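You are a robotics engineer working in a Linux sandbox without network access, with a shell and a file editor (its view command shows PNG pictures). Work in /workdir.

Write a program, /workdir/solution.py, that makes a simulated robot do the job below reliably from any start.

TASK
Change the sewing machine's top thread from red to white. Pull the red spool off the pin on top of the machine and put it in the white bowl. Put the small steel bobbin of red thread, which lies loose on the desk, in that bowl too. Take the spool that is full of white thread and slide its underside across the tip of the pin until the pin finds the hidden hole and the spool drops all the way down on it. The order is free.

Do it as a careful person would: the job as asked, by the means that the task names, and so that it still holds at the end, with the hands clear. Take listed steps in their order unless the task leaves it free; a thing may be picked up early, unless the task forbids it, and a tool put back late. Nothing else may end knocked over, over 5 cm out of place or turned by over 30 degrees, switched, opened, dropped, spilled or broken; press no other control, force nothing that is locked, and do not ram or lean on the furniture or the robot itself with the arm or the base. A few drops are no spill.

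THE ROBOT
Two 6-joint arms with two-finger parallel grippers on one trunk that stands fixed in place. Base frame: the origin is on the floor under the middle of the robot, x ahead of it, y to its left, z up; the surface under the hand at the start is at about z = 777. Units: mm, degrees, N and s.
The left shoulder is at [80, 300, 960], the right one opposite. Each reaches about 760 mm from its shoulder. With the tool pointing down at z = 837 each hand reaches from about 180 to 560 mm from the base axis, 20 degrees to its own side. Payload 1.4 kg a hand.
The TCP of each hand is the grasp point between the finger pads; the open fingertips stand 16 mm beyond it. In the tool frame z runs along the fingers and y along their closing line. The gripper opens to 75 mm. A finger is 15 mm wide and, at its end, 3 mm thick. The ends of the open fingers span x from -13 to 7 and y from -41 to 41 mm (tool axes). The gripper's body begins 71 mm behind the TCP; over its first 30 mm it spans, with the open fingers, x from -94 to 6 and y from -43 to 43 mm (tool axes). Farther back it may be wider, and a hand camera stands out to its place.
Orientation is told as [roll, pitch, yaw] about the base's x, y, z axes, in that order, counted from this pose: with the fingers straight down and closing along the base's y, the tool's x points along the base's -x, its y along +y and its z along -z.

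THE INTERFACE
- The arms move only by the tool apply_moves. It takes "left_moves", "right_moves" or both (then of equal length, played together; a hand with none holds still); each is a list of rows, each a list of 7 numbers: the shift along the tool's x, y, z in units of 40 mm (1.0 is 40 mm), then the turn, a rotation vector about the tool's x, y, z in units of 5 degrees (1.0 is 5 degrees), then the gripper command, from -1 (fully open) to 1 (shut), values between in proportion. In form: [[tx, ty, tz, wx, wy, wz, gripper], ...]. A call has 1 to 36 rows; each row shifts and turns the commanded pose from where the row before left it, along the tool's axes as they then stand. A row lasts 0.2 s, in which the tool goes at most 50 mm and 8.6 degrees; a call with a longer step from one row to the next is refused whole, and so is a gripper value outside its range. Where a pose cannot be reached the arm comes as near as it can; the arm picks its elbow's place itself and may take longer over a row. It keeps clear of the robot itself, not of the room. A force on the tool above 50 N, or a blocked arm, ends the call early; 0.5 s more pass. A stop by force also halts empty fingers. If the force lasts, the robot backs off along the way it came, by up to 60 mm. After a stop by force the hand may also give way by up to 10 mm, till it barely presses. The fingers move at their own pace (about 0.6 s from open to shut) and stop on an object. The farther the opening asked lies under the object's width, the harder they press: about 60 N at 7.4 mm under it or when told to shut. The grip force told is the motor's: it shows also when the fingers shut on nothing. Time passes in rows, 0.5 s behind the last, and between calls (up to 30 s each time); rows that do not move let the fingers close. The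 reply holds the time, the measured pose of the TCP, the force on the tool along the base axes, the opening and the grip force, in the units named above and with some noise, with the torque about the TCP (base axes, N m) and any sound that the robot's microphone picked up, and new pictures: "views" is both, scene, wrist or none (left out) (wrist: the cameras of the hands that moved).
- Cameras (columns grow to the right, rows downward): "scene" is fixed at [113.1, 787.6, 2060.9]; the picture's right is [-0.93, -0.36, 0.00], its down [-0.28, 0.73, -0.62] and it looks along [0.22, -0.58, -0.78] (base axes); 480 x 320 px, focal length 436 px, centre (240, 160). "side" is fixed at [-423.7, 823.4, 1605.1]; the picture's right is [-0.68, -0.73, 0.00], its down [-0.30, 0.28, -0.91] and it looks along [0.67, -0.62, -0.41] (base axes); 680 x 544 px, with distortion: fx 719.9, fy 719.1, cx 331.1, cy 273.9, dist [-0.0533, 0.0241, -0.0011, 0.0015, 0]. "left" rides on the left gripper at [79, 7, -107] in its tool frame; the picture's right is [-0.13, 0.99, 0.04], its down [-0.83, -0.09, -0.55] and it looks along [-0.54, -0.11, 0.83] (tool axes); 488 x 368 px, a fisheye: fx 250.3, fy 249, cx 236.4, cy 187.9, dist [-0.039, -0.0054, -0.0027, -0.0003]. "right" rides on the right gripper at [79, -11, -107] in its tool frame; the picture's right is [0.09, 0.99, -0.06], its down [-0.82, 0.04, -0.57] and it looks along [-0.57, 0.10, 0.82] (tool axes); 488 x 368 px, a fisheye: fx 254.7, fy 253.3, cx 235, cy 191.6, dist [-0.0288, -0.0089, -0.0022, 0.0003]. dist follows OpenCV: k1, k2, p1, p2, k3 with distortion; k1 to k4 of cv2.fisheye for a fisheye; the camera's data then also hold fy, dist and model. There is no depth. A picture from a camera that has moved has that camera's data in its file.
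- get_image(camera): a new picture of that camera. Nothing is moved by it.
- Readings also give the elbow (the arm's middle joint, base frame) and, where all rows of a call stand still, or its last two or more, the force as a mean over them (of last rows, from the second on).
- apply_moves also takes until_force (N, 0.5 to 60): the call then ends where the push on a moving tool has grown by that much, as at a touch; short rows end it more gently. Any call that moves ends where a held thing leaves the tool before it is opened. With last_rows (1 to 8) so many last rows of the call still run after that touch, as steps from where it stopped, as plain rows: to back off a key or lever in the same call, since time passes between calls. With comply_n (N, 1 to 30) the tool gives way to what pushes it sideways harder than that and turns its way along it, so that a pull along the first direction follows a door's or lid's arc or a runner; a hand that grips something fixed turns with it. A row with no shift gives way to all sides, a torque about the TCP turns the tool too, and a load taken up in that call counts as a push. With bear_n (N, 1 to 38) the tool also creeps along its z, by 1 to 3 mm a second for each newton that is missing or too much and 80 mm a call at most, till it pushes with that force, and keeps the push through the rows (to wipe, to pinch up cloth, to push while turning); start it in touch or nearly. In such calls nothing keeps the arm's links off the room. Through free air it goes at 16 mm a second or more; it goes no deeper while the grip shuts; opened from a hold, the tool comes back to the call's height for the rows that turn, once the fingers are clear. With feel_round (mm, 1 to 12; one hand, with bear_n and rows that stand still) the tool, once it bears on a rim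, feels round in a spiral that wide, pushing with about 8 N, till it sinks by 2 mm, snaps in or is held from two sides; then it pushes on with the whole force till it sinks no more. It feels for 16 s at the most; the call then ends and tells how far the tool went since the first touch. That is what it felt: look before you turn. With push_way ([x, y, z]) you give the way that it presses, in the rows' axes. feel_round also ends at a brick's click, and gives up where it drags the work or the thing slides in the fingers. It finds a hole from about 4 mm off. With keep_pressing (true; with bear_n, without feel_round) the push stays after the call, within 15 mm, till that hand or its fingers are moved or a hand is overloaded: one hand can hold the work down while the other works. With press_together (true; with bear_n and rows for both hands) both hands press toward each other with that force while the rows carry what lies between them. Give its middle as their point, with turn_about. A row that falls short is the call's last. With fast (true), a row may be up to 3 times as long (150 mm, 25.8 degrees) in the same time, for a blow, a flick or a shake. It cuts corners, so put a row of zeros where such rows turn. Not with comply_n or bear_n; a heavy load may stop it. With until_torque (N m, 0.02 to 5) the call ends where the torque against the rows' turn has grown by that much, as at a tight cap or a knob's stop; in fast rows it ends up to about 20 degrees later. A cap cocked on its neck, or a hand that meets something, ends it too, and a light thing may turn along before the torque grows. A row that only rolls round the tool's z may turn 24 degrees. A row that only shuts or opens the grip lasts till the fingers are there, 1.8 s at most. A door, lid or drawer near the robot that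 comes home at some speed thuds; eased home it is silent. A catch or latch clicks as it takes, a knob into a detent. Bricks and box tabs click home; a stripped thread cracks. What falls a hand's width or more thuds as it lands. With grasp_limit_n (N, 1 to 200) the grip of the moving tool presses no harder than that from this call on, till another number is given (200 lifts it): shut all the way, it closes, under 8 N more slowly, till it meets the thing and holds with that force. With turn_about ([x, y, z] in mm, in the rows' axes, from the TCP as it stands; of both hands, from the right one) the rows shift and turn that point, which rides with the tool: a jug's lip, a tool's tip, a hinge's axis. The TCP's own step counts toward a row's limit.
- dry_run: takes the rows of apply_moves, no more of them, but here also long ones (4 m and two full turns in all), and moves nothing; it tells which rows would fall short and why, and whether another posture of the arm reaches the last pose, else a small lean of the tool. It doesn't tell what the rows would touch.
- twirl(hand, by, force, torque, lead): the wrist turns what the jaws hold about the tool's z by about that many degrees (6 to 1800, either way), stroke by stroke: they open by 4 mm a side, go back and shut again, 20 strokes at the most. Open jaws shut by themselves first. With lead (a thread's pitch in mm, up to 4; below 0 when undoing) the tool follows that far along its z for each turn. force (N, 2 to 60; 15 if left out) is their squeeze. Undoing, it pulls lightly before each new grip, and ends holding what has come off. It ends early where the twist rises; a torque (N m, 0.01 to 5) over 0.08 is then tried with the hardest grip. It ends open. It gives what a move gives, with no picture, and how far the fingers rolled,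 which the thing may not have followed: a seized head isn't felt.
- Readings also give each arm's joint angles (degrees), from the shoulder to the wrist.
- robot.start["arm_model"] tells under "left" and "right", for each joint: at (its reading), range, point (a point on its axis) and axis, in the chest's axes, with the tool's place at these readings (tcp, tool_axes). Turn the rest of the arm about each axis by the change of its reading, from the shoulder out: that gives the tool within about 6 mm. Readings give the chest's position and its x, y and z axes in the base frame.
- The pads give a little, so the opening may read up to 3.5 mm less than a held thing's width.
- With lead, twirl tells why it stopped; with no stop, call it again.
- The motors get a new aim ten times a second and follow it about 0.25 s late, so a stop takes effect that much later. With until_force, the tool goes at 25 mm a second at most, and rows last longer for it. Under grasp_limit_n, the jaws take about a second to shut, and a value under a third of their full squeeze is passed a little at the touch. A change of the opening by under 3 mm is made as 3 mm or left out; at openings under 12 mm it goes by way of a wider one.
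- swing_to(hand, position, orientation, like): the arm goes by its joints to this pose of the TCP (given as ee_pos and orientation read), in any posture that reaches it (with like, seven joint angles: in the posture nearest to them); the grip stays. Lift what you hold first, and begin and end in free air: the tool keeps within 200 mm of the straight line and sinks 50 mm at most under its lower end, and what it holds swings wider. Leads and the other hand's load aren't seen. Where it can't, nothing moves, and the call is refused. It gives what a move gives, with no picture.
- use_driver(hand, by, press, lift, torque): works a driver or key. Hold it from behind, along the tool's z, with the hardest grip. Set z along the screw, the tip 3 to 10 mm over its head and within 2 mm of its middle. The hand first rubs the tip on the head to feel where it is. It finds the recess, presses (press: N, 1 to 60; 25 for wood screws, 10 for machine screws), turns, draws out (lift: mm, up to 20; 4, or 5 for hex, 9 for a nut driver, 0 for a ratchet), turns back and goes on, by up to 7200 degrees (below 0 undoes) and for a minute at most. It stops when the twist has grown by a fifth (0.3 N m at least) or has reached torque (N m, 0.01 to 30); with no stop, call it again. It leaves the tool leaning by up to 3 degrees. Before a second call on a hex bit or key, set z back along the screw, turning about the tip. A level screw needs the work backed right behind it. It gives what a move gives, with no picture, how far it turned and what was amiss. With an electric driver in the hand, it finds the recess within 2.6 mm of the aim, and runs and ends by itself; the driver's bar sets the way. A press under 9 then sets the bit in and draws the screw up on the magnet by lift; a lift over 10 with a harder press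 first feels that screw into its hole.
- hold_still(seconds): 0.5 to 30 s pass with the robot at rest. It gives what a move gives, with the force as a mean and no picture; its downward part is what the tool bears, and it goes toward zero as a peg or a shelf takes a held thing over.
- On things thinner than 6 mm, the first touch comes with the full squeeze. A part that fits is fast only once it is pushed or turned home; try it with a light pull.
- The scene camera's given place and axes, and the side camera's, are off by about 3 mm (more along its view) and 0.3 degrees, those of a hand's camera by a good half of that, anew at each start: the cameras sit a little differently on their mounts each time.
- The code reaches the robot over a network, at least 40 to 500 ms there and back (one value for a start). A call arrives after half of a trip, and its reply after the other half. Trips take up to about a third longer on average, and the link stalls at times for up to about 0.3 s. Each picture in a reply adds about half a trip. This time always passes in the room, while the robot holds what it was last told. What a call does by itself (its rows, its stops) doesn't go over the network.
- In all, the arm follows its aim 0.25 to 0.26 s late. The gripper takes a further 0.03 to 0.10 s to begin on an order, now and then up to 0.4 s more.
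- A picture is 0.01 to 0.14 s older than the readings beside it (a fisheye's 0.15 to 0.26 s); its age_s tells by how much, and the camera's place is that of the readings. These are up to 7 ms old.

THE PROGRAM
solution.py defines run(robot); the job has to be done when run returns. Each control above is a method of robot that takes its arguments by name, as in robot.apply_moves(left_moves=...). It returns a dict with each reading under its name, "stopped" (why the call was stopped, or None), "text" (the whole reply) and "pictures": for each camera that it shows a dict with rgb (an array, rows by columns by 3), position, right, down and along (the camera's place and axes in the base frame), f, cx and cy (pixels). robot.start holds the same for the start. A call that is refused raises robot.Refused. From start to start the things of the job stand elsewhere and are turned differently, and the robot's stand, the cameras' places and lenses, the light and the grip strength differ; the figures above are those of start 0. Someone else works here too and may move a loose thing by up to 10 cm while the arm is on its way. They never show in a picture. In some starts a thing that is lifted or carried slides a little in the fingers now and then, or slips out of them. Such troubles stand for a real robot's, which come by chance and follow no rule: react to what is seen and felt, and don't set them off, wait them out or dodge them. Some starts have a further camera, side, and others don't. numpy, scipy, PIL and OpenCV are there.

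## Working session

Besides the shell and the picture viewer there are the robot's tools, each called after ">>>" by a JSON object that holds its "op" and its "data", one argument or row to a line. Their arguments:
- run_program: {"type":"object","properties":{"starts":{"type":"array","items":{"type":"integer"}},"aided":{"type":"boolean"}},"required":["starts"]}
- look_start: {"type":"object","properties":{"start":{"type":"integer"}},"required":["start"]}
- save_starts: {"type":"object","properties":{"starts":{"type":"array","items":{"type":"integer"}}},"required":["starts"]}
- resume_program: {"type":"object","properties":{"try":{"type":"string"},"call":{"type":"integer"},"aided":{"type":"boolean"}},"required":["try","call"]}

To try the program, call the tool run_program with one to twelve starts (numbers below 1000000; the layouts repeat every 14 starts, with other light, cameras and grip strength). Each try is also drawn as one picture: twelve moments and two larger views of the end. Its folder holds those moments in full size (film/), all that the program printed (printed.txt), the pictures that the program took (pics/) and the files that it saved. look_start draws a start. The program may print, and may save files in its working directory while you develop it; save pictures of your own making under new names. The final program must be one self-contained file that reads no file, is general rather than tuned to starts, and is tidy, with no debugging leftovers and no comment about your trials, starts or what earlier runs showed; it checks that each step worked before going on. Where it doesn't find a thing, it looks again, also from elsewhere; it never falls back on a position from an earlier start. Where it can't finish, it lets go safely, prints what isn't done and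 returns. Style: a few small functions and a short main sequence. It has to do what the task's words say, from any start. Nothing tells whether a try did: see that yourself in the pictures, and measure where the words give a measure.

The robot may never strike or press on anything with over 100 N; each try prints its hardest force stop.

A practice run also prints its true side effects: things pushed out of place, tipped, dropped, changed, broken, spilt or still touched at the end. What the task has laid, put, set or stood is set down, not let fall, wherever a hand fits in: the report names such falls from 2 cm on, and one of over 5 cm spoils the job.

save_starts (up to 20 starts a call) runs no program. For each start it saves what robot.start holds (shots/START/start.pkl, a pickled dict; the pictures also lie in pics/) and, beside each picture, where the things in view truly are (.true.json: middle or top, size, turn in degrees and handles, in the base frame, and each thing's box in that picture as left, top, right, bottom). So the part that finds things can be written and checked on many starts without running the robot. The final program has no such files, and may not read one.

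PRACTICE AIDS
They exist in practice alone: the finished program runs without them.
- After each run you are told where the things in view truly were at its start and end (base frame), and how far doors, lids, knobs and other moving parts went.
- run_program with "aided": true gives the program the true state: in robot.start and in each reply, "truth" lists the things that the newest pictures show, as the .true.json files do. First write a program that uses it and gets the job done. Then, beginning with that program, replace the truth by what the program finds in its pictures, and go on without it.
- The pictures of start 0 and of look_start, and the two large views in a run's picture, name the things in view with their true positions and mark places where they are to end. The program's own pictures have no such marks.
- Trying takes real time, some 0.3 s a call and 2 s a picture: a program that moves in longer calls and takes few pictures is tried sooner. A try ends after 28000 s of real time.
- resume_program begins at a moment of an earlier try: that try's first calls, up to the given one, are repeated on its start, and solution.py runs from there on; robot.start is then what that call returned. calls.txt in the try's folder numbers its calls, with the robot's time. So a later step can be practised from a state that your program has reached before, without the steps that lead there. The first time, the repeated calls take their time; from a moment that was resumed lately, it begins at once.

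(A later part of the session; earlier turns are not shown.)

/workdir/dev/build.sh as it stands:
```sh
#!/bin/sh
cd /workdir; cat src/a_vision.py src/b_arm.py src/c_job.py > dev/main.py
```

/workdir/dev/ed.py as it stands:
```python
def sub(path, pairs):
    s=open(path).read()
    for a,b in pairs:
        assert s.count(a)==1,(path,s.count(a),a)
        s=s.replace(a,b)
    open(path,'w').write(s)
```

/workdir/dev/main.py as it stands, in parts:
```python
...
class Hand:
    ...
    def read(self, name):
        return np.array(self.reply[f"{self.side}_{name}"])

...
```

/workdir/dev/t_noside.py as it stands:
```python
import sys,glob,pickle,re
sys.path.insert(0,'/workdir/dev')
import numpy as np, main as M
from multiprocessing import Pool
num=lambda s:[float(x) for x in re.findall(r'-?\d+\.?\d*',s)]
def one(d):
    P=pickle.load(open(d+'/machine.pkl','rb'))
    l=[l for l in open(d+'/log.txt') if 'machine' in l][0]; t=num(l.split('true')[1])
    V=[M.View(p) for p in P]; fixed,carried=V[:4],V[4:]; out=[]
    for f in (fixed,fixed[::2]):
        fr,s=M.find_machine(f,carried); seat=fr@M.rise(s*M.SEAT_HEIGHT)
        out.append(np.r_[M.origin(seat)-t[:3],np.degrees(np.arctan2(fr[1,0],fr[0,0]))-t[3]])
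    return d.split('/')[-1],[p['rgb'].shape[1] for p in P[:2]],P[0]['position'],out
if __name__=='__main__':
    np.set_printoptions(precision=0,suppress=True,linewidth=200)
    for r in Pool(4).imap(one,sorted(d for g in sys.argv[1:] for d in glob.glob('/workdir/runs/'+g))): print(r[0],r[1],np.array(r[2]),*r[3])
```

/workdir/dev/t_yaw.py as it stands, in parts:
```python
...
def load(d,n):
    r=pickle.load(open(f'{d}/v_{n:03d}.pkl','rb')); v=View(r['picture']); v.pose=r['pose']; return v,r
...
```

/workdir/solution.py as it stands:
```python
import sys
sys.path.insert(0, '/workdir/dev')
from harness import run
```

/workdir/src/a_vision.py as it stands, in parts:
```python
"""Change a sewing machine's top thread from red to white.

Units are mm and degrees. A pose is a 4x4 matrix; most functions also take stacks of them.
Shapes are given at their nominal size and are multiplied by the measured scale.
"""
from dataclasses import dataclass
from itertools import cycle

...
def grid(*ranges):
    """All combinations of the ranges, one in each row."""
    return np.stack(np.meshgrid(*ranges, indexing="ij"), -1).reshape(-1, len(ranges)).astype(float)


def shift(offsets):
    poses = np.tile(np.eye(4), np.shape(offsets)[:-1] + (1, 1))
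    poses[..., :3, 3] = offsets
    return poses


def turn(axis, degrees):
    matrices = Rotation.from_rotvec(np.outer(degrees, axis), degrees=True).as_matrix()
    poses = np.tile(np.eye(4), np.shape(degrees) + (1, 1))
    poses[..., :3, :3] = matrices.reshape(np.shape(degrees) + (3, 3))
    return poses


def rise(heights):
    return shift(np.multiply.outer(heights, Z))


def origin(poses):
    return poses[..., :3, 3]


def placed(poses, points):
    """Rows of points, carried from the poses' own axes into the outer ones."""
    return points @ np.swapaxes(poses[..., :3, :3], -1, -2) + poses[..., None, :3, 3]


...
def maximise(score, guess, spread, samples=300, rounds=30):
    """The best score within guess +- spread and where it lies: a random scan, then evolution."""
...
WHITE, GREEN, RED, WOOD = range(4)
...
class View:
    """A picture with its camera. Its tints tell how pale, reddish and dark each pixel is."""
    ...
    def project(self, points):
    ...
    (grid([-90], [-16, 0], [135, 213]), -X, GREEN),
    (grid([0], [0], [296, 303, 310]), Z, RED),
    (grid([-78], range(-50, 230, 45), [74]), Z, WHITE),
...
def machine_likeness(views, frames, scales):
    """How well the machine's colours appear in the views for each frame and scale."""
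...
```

>>> {"op": "run_program", "data": {
  "starts": [17,23],
  "aided": true
}}

```text
start 17: the program ran to its end; ended at 110 s after 23 calls; force stops 0; side effects: none; picture: runs/031_start17/film.png
truly, at the start (base frame, mm): red thread spool middle [530.0, -67.0, 988.0], turned -5.0 degrees; button bowl middle [399.0, -346.0, 719.0], turned -14.0 degrees; red bobbin middle [322.0, -146.0, 705.0], turned 58.0 degrees; white thread spool middle [356.0, 50.0, 723.0], turned -52.0 degrees; spool pin top [530.0, -67.0, 965.0], turned -5.0 degrees; reverse button middle [488.0, 177.0, 895.0], slid to -0.0 (shut 0.0, open 3.0); start button middle [488.0, 177.0, 858.0], slid to -0.0 (shut 0.0, open 3.0); bobbin cover middle [480.0, 175.0, 768.0], slid to 0.0 (shut 0.0, open 30.0); hand wheel middle [513.0, -148.0, 912.0], turned to 0.0 degrees (shut 0.0, open 360.0); soft tape measure middle [303.0, 290.0, 700.0], its own corners [[247.0, -405.0, 700.0], [374.0, 983.0, 700.0], [359.0, 984.0, 700.0], [232.0, -404.0, 700.0]], 100% lying open; needle bar middle [546.0, 168.0, 829.0], slid to 0.1 (shut 0.0, open 26.0); blue test strip middle [443.0, 399.0, 700.0], its own corners [[368.0, 357.0, 700.0], [516.0, 357.0, 700.0], [518.0, 440.0, 700.0], [369.0, 440.0, 700.0]], 100% lying open; presser foot middle [558.0, 168.0, 798.0], slid to 7.4 (shut 0.0, open 7.0); stitch pattern dial middle [449.0, -66.0, 897.0], turned to -35.0 degrees (shut -35.0, open 35.0); sewing machine power switch middle [483.0, -133.0, 728.0], slid to 0.0 (shut 0.0, open 9.0); stitch length dial middle [449.0, -66.0, 825.0], turned to -20.0 degrees (shut -60.0, open 60.0)
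truly, at the end (base frame, mm): red thread spool middle [530.0, -67.0, 988.0], turned -5.0 degrees; button bowl middle [399.0, -346.0, 719.0], turned -14.0 degrees; red bobbin middle [322.0, -146.0, 705.0], turned 58.0 degrees; white thread spool middle [356.0, 50.0, 723.0], turned -52.0 degrees; spool pin top [530.0, -67.0, 965.0], turned -5.0 degrees; start button middle [488.0, 177.0, 858.0], slid to -0.0 (shut 0.0, open 3.0); sewing machine middle [531.0, 45.0, 856.0], turned -95.0 degrees; presser foot middle [558.0, 168.0, 798.0], slid to 7.4 (shut 0.0, open 7.0); stitch pattern dial middle [449.0, -66.0, 897.0], turned to -35.0 degrees (shut -35.0, open 35.0); bobbin cover middle [480.0, 175.0, 768.0], slid to 0.0 (shut 0.0, open 30.0); hand wheel middle [513.0, -148.0, 912.0], turned to 0.0 degrees (shut 0.0, open 360.0); stitch length dial middle [449.0, -66.0, 825.0], turned to -20.0 degrees (shut -60.0, open 60.0); black thread spool middle [820.0, 409.0, 1234.0], turned -5.0 degrees; speed slider middle [437.0, -40.0, 742.0], slid to 0.0 (shut 0.0, open 37.0); blue thread spool middle [844.0, 473.0, 1086.0], turned -10.0 degrees; purple thread spool middle [826.0, 470.0, 1234.0], turned -5.0 degrees
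truly, parts that move: reverse button slides from 0 (shut) to 3 (open) mm: -0 at the start, -0 to -0 on the way, -0 at the end; start button slides from 0 (shut) to 3 (open) mm: -0 at the start, -0 to -0 on the way, -0 at the end; bobbin cover slides from 0 (shut) to 30 (open) mm: 0 at the start, 0 to 0 on the way, 0 at the end; hand wheel turns from 0 (shut) to 360 (open) degrees: 0 at the start, 0 to 0 on the way, 0 at the end; needle bar slides from 0 (shut) to 26 (open) mm: 0.1 at the start, 0.1 to 0.1 on the way, 0.1 at the end; presser foot slides from 0 (shut) to 7 (open) mm: 7.4 at the start, 7.4 to 7.4 on the way, 7.4 at the end; stitch pattern dial turns from -35 (shut) to 35 (open) degrees: -35 at the start, -35 to -35 on the way, -35 at the end; sewing machine power switch slides from 0 (shut) to 9 (open) mm: 0 at the start, 0 to 0 on the way, 0 at the end
Stopped: no machine with a red spool is to be seen
Not done: the bobbin is not seen in the bowl.
Not done: the red spool is not seen in the bowl.
Not done: the white spool is not seen on the pin.

start 23: the program ran to its end; ended at 339 s after 170 calls; force stops 0; side effects: none; picture: runs/031_start23/film.png
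truly, at the start (base frame, mm): red thread spool middle [744.0, 297.0, 1112.0], turned 39.0 degrees; button bowl middle [795.0, 59.0, 810.0], turned 82.0 degrees; red bobbin middle [617.0, 88.0, 794.0], turned -86.0 degrees; white thread spool middle [527.0, 296.0, 814.0], turned 40.0 degrees; spool pin top [744.0, 297.0, 1086.0], turned 39.0 degrees; soft tape measure middle [281.0, 403.0, 789.0], its own corners [[785.0, -196.0, 789.0], [-210.0, 1012.0, 789.0], [-223.0, 1001.0, 789.0], [772.0, -206.0, 789.0]], 100% lying open; bobbin cover middle [512.0, 451.0, 864.0], slid to 0.0 (shut 0.0, open 33.0); start button middle [518.0, 459.0, 966.0], slid to -0.0 (shut 0.0, open 3.0); reverse button middle [518.0, 459.0, 1007.0], slid to -0.0 (shut 0.0, open 3.0); speed slider middle [648.0, 246.0, 835.0], slid to 0.0 (shut 0.0, open 42.0); needle bar middle [570.0, 498.0, 933.0], slid to 0.1 (shut 0.0, open 29.0); presser foot middle [580.0, 507.0, 898.0], slid to 8.3 (shut 0.0, open 8.0); sewing machine middle [656.0, 387.0, 963.0], turned -51.0 degrees; presser foot lever middle [632.0, 449.0, 969.0], turned to 38.0 degrees (shut 0.0, open 38.0); stitch length dial middle [678.0, 234.0, 929.0], turned to -20.0 degrees (shut -60.0, open 60.0); stitch pattern dial middle [678.0, 234.0, 1009.0], turned to -35.0 degrees (shut -35.0, open 35.0)
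truly, at the end (base frame, mm): red thread spool middle [798.0, 65.0, 808.0], turned -73.0 degrees; button bowl middle [795.0, 59.0, 810.0], turned 82.0 degrees; red bobbin middle [803.0, 39.0, 801.0], turned 169.0 degrees; white thread spool middle [742.0, 297.0, 1112.0], turned 37.0 degrees; spool pin top [744.0, 297.0, 1086.0], turned 39.0 degrees; reverse button middle [518.0, 459.0, 1007.0], slid to -0.0 (shut 0.0, open 3.0); start button middle [518.0, 459.0, 966.0], slid to -0.0 (shut 0.0, open 3.0); needle bar middle [570.0, 498.0, 933.0], slid to 0.1 (shut 0.0, open 29.0); bobbin cover middle [512.0, 451.0, 864.0], slid to 0.0 (shut 0.0, open 33.0); presser foot middle [580.0, 507.0, 898.0], slid to 8.3 (shut 0.0, open 8.0); stitch pattern dial middle [678.0, 234.0, 1009.0], turned to -35.0 degrees (shut -35.0, open 35.0); sewing machine middle [656.0, 387.0, 963.0], turned -51.0 degrees; soft tape measure middle [281.0, 403.0, 789.0], its own corners [[785.0, -196.0, 789.0], [-210.0, 1012.0, 789.0], [-223.0, 1001.0, 789.0], [772.0, -206.0, 789.0]], 100% lying open; stitch length dial middle [678.0, 234.0, 929.0], turned to -20.0 degrees (shut -60.0, open 60.0); speed slider middle [648.0, 246.0, 835.0], slid to 0.0 (shut 0.0, open 42.0); blue test strip middle [306.0, 601.0, 789.0], its own corners [[279.0, 508.0, 789.0], [398.0, 625.0, 789.0], [333.0, 692.0, 789.0], [215.0, 575.0, 789.0]], 100% lying open
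truly, parts that move: bobbin cover slides from 0 (shut) to 33 (open) mm: 0 at the start, 0 to 0 on the way, 0 at the end; start button slides from 0 (shut) to 3 (open) mm: -0 at the start, -0 to -0 on the way, -0 at the end; reverse button slides from 0 (shut) to 3 (open) mm: -0 at the start, -0 to -0 on the way, -0 at the end; speed slider slides from 0 (shut) to 42 (open) mm: 0 at the start, 0 to 0 on the way, 0 at the end; needle bar slides from 0 (shut) to 29 (open) mm: 0.1 at the start, 0.1 to 0.1 on the way, 0.1 at the end; presser foot slides from 0 (shut) to 8 (open) mm: 8.3 at the start, 8.3 to 8.3 on the way, 8.3 at the end; presser foot lever turns from 0 (shut) to 38 (open) degrees: 38 at the start, 38 to 38 on the way, 38 at the end; stitch length dial turns from -60 (shut) to 60 (open) degrees: -20 at the start, -20 to -20 on the way, -20 at the end
```

```bash
cd /workdir && cut -c1-150 runs/031_start17/log.txt; python - <<'E'
import sys,pickle; sys.path.insert(0,'dev')
import numpy as np, cv2, main as M
P=pickle.load(open('runs/031_start17/machine.pkl','rb')); print(len(P))
s=0.925; fr=M.shift([530,-67,988])@M.turn(M.Z,-5)@M.rise(-s*M.SEAT_HEIGHT)
ims=[]
for i in (0,1,4,5,6,9):
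    v=M.View(P[i]); im=np.ascontiguousarray(P[i]['rgb'][...,::-1])
    for pts,f,c in M.MACHINE_PAINT:
        q=M.placed(fr,s*pts); vis=(M.origin(v.pose)-q)@(fr[:3,:3]@f)>0
        for p in v.project(q)[vis]: cv2.circle(im,(int(p[0]),int(p[1])),1,[(255,0,0),(0,255,0),(0,0,255),(0,255,255)][c],-1)
    ims.append(cv2.resize(im,(480,340))); print(i,M.machine_likeness([v],fr[None],np.array([s])))
cv2.imwrite('dev/s.png',np.vstack([np.hstack(ims[:3]),np.hstack(ims[3:])]))
E
```

```text
    0  cameras ['scene', 'right', 'left']
    8  machine [764.9  71.1 964.8] tilt 0 hd 58 scale 0.909 true [530.0, -67.0, 988.0] -5.0
    8  calibrate left
   26   fit v3 red spool 0.06 off [-56.7 -67.6 -81.7] turn 1.4 dist 349
   26  calibrated left [0. 0. 0.] spool [764.9  71.1 964.8] scale 0.909
   36  machine [755.3  69.6 977. ] tilt 0 hd 62 scale 0.921 true [530.0, -67.0, 988.0] -5.0
   36  calibrate left
   68   fit v6 red spool 0.05 off [-32.1 -77.3 -75.8] turn 2.7 dist 335
   68  calibrated left [0. 0. 0.] spool [755.3  69.6 977. ] scale 0.921
   74  machine [777.9  95.7 960. ] tilt 0 hd 63 scale 0.905 true [530.0, -67.0, 988.0] -5.0
   74  calibrate left
  110   fit v9 red spool 0.06 off [-29.4 -71.  -81.9] turn -0.7 dist 340
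  110  calibrated left [0. 0. 0.] spool [777.9  95.7 960. ] scale 0.905
  110  end cpu 73
10
0 [12.57002854]
1 [0.77332488]
4 [12.20053035]
5 [6.67626776]
6 [0.]
9 [0.]
```

View /workdir/dev/s.png

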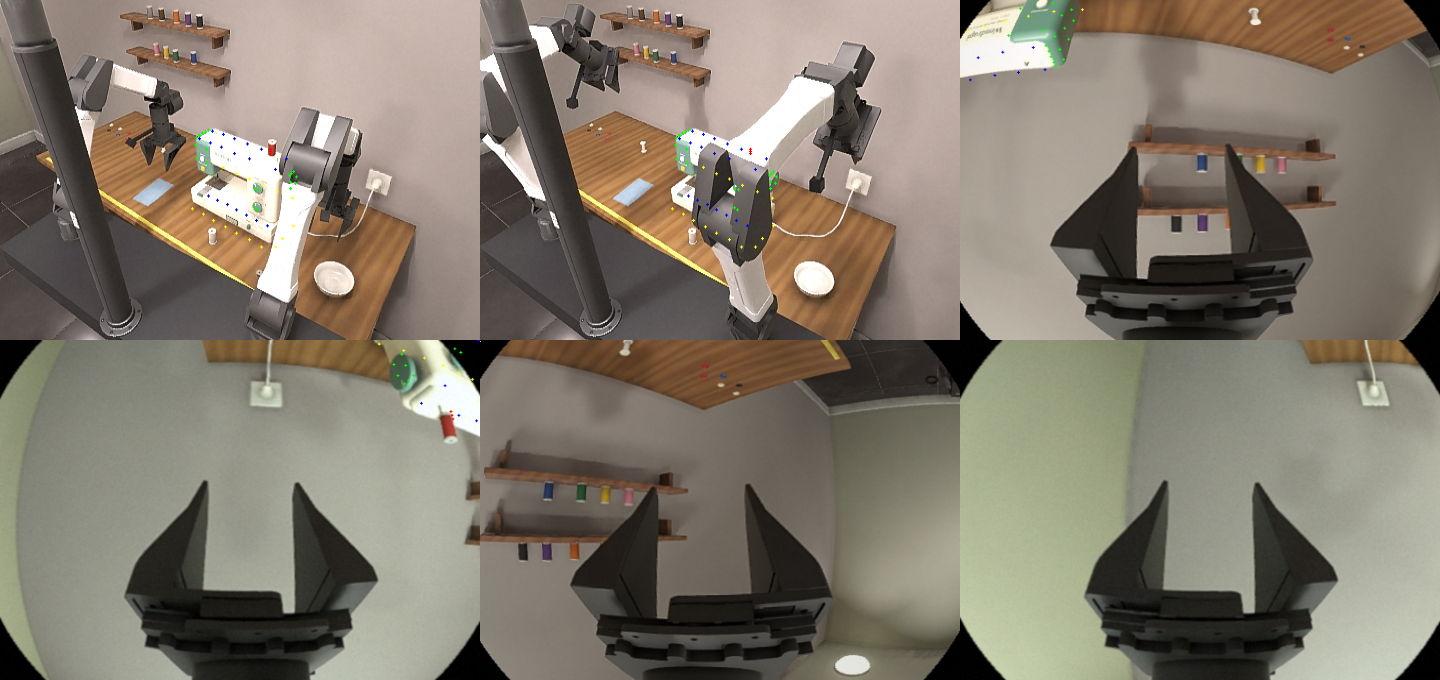

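```bash
cd /workdir && python - <<'E'
import sys,pickle; sys.path.insert(0,'dev')
import numpy as np, cv2, main as M
np.set_printoptions(precision=1,suppress=True,linewidth=200)
P=pickle.load(open('runs/031_start17/machine.pkl','rb')); V=[M.View(p) for p in P]
def unpack(st):
    x,y,yaw,s=st.T
    return M.shift(np.c_[x,y,750*s])@M.turn(M.Z,yaw)@M.shift(np.outer(s,-120*M.Y)),s
ims=[]
for name,g in (('true',[540,44,-5,.93]),('wrong',[665,125,62,.92])):
    m,b=M.maximise(lambda st:M.machine_likeness(V,*unpack(st)),np.array(g),[30,30,8,.04])
    print(name,m,b*[1,1,1,100],np.ravel([M.machine_likeness([v],*unpack(b[None])) for v in V]))
fr,s=unpack(b[None]); fr=fr[0]
for i in (0,1,2,3,7,8):
    v=V[i]; im=np.ascontiguousarray(P[i]['rgb'][...,::-1])
    for pts,f,c in M.MACHINE_PAINT:
        q=M.placed(fr,s*pts); vis=(M.origin(v.pose)-q)@(fr[:3,:3]@f)>0
        for p in v.project(q)[vis]: cv2.circle(im,(int(p[0]),int(p[1])),1,[(255,0,0),(0,255,0),(0,0,255),(0,255,255)][c],-1)
    ims.append(cv2.resize(im,(480,340)))
cv2.imwrite('dev/s.png',np.vstack([np.hstack(ims[:3]),np.hstack(ims[3:])]))
v=V[0]
for n,px in (('wall',(350,60)),('green end',(205,155)),('top',(240,145)),('wood',(200,240)),('dial',(258,188))): print(n,P[0]['rgb'][int(px[1]*320/340),px[0]],np.round(v.tints[int(px[1]*320/340),px[0]]*100))
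E
```

```text
true 117.63086435198784 [550.2  39.2  -7.   92.5] [22.6 11.1  4.7 10.  18.8  7.7  0.  18.3 24.4  0. ]
wrong 143.50504023956606 [664.4 121.6  66.1  90.8] [23.  23.6 25.4 18.5 18.8  1.4 -0.6 16.8 16.6  0. ]
wall [203 185 178] [   0.    0. -534.]
green end [136 171 153] [  22.  -28. -517.]
top [255 253 253] [  12.   -8. -561.]
wood [208 152  94] [ -57.   20. -510.]
dial [138 174 155] [  22.  -28. -516.]
```

View /workdir/dev/s.png

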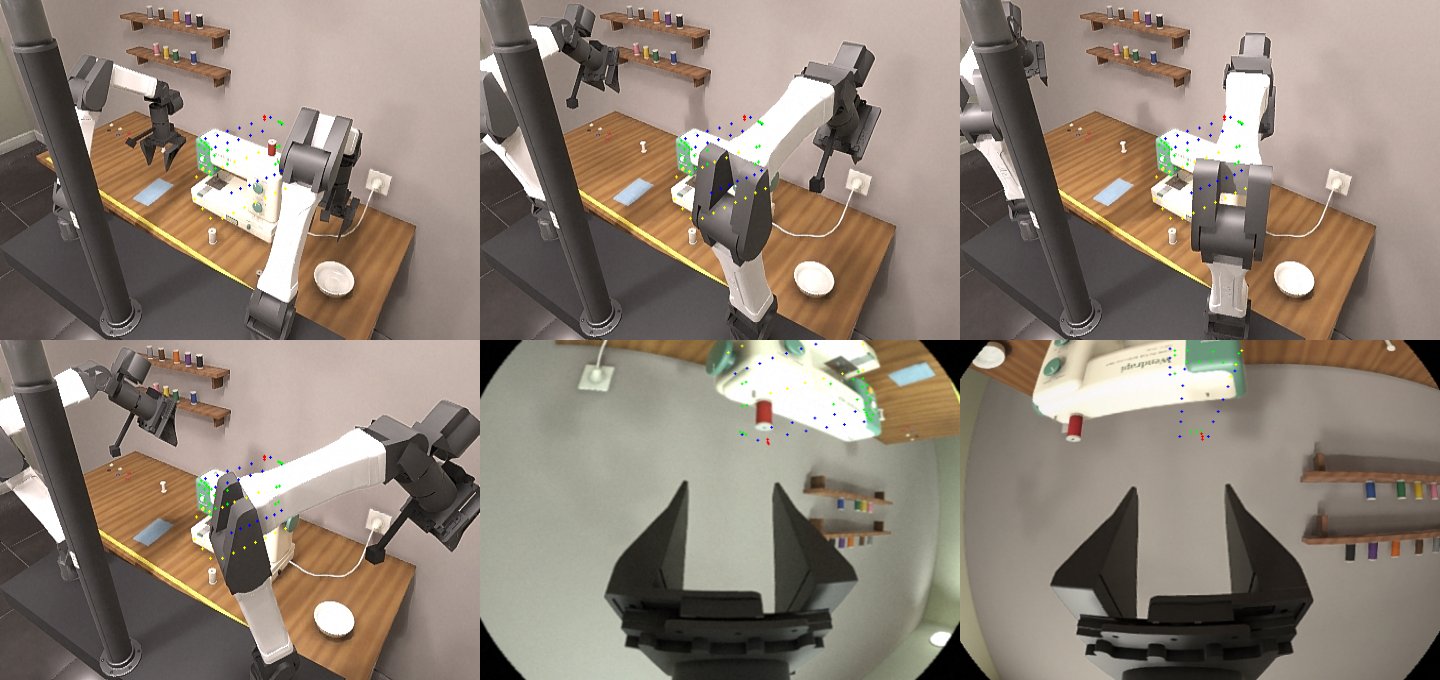

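```bash
cd /workdir && python - <<'E'
import sys; sys.path.insert(0,'dev')
from ed import sub
sub('src/a_vision.py',[("(grid([0], [0], [296, 303, 310]), Z, RED),","(grid([0], [0], range(292, 311, 2)), Z, RED),")])
E
sh dev/build.sh; sed -i 's/Pool(4)/Pool(2)/' dev/t_noside.py; OMP_NUM_THREADS=1 timeout 1500 python dev/t_noside.py '029*' '030*' '022*' '021*' '023*' '024_start37' '024_start55' > dev/noside.txt 2>&1; cut -d' ' -f1,4- dev/noside.txt | sed 's/ \[[^]]*\]//; s/  */ /g'
```

```text
Still running in the background as job /tmp/bash_jobs.1000/c3f2b3472cbf (pid 8649).
```

```bash
cd /workdir && sed 's/ \[[^]]*\] \[[^]]*\]//; s/  */ /g' dev/noside.txt
```

```text
021_start10 [ 2. -6. -8. 4.] [ -0. -5. -14. -0.]
021_start11 [-2. -4. -4. -3.] [ 3. -4. -6. -2.]
021_start5 [-4. 4. -2. -2.] [ 7. -5. -16. 8.]
021_start6 [-2. 3. 2. 1.] [ -5. 13. -12. -4.]
021_start8 [ 1. 3. -1. -2.] [ 10. -13. -17. -2.]
021_start9 [-2. -5. -4. -1.] [-14. -3. -20. -3.]
022_start0 [ 4. -3. -9. -1.] [ 3. -3. -14. -2.]
022_start15 [ -2. -10. -3. -1.] [ -0. -10. -3. -2.]
022_start16 [-14. -11. -7. -2.] [-14. -12. -7. -2.]
022_start17 [ 7. -3. -5. 1.] [ 29. 8. -18. 4.]
022_start23 [-8. 4. -4. -1.] [-16. 12. -27. -3.]
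022_start26 [ -2. -16. 6. -2.] [ -2. -16. 5. -2.]
022_start27 [-8. -2. 0. -3.] [ -7. 10. -16. -1.]
023_start28 [ 2. -10. -7. -0.] [-3. -2. 4. -2.]
023_start32 [ 2. 7. -2. -0.] [ 10. 14. -17. -3.]
023_start35 [-5. -5. -1. -1.] [ -8. 5. -18. -4.]
023_start41 [ 2. -2. -7. 2.] [ 12. 5. -16. -3.]
024_start37 [-4. 5. -3. -2.] [ 3. 31. -26. 1.]
024_start55 [ 5. -1. -5. -3.] [ 11. 17. -42. -4.]
029_start56 [-1. -8. -7. -2.] [ 9. -5. -19. -2.]
029_start57 [ 3. -3. -2. -1.] [ 5. -10. -16. -2.]
029_start65 [ 1. 1. -1. -1.] [-1. 1. -3. -1.]
029_start67 [-6. -1. -2. -1.] [-4. 0. -7. -2.]
029_start68 [ 2. -4. 1. -3.] [ 1. -7. 4. -1.]
029_start69 [ 3. -1. -3. 0.] [ 2. -4. -11. -1.]
030_start58 [ 8. 5. -1. 2.] [ 26. 16. -24. -5.]
030_start59 [ 0. -4. 1. -1.] [ 6. 1. -11. 0.]
030_start60 [-1. 0. -5. -1.] [ 4. 4. -18. -2.]
030_start61 [-5. -1. -3. -2.] [ -4. 1. -13. -1.]
030_start62 [ 0. -3. -0. -1.] [ 10. 1. -14. -0.]
030_start63 [-1. -8. -0. -1.] [ -7. 8. -11. -4.]
030_start64 [-2. 17. 5. -1.] [-10. -5. -22. -4.]
030_start66 [ -5. -11. 2. -1.] [ 1. 3. -16. -1.]
```

```bash
cd /workdir && rm dev/NOSIDE && python - <<'E'
import sys; sys.path.insert(0,'dev')
from ed import sub
sub('src/a_vision.py',[('''red to white.

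Units''','''red to white.

The machine is found by its colours, and the hands are calibrated on the red spool. Loose things are
found by fitting their outlines to the hand cameras' pictures, and are looked at again just before
a hand gets to them. Each step is repeated until its thing is seen where it belongs.

Units''')])
E
sh dev/build.sh && cp dev/main.py solution.py && cp dev/main.py keep/main_032.py && python -c "import ast;ast.parse(open('solution.py').read())" && grep -n 'open(\|pickle\|truth\|import' solution.py
```

```text
10:from dataclasses import dataclass
11:from itertools import cycle
13:import cv2
14:import numpy as np
15:from numpy.linalg import inv, norm
16:from scipy.optimize import least_squares
17:from scipy.spatial.transform import Rotation
```

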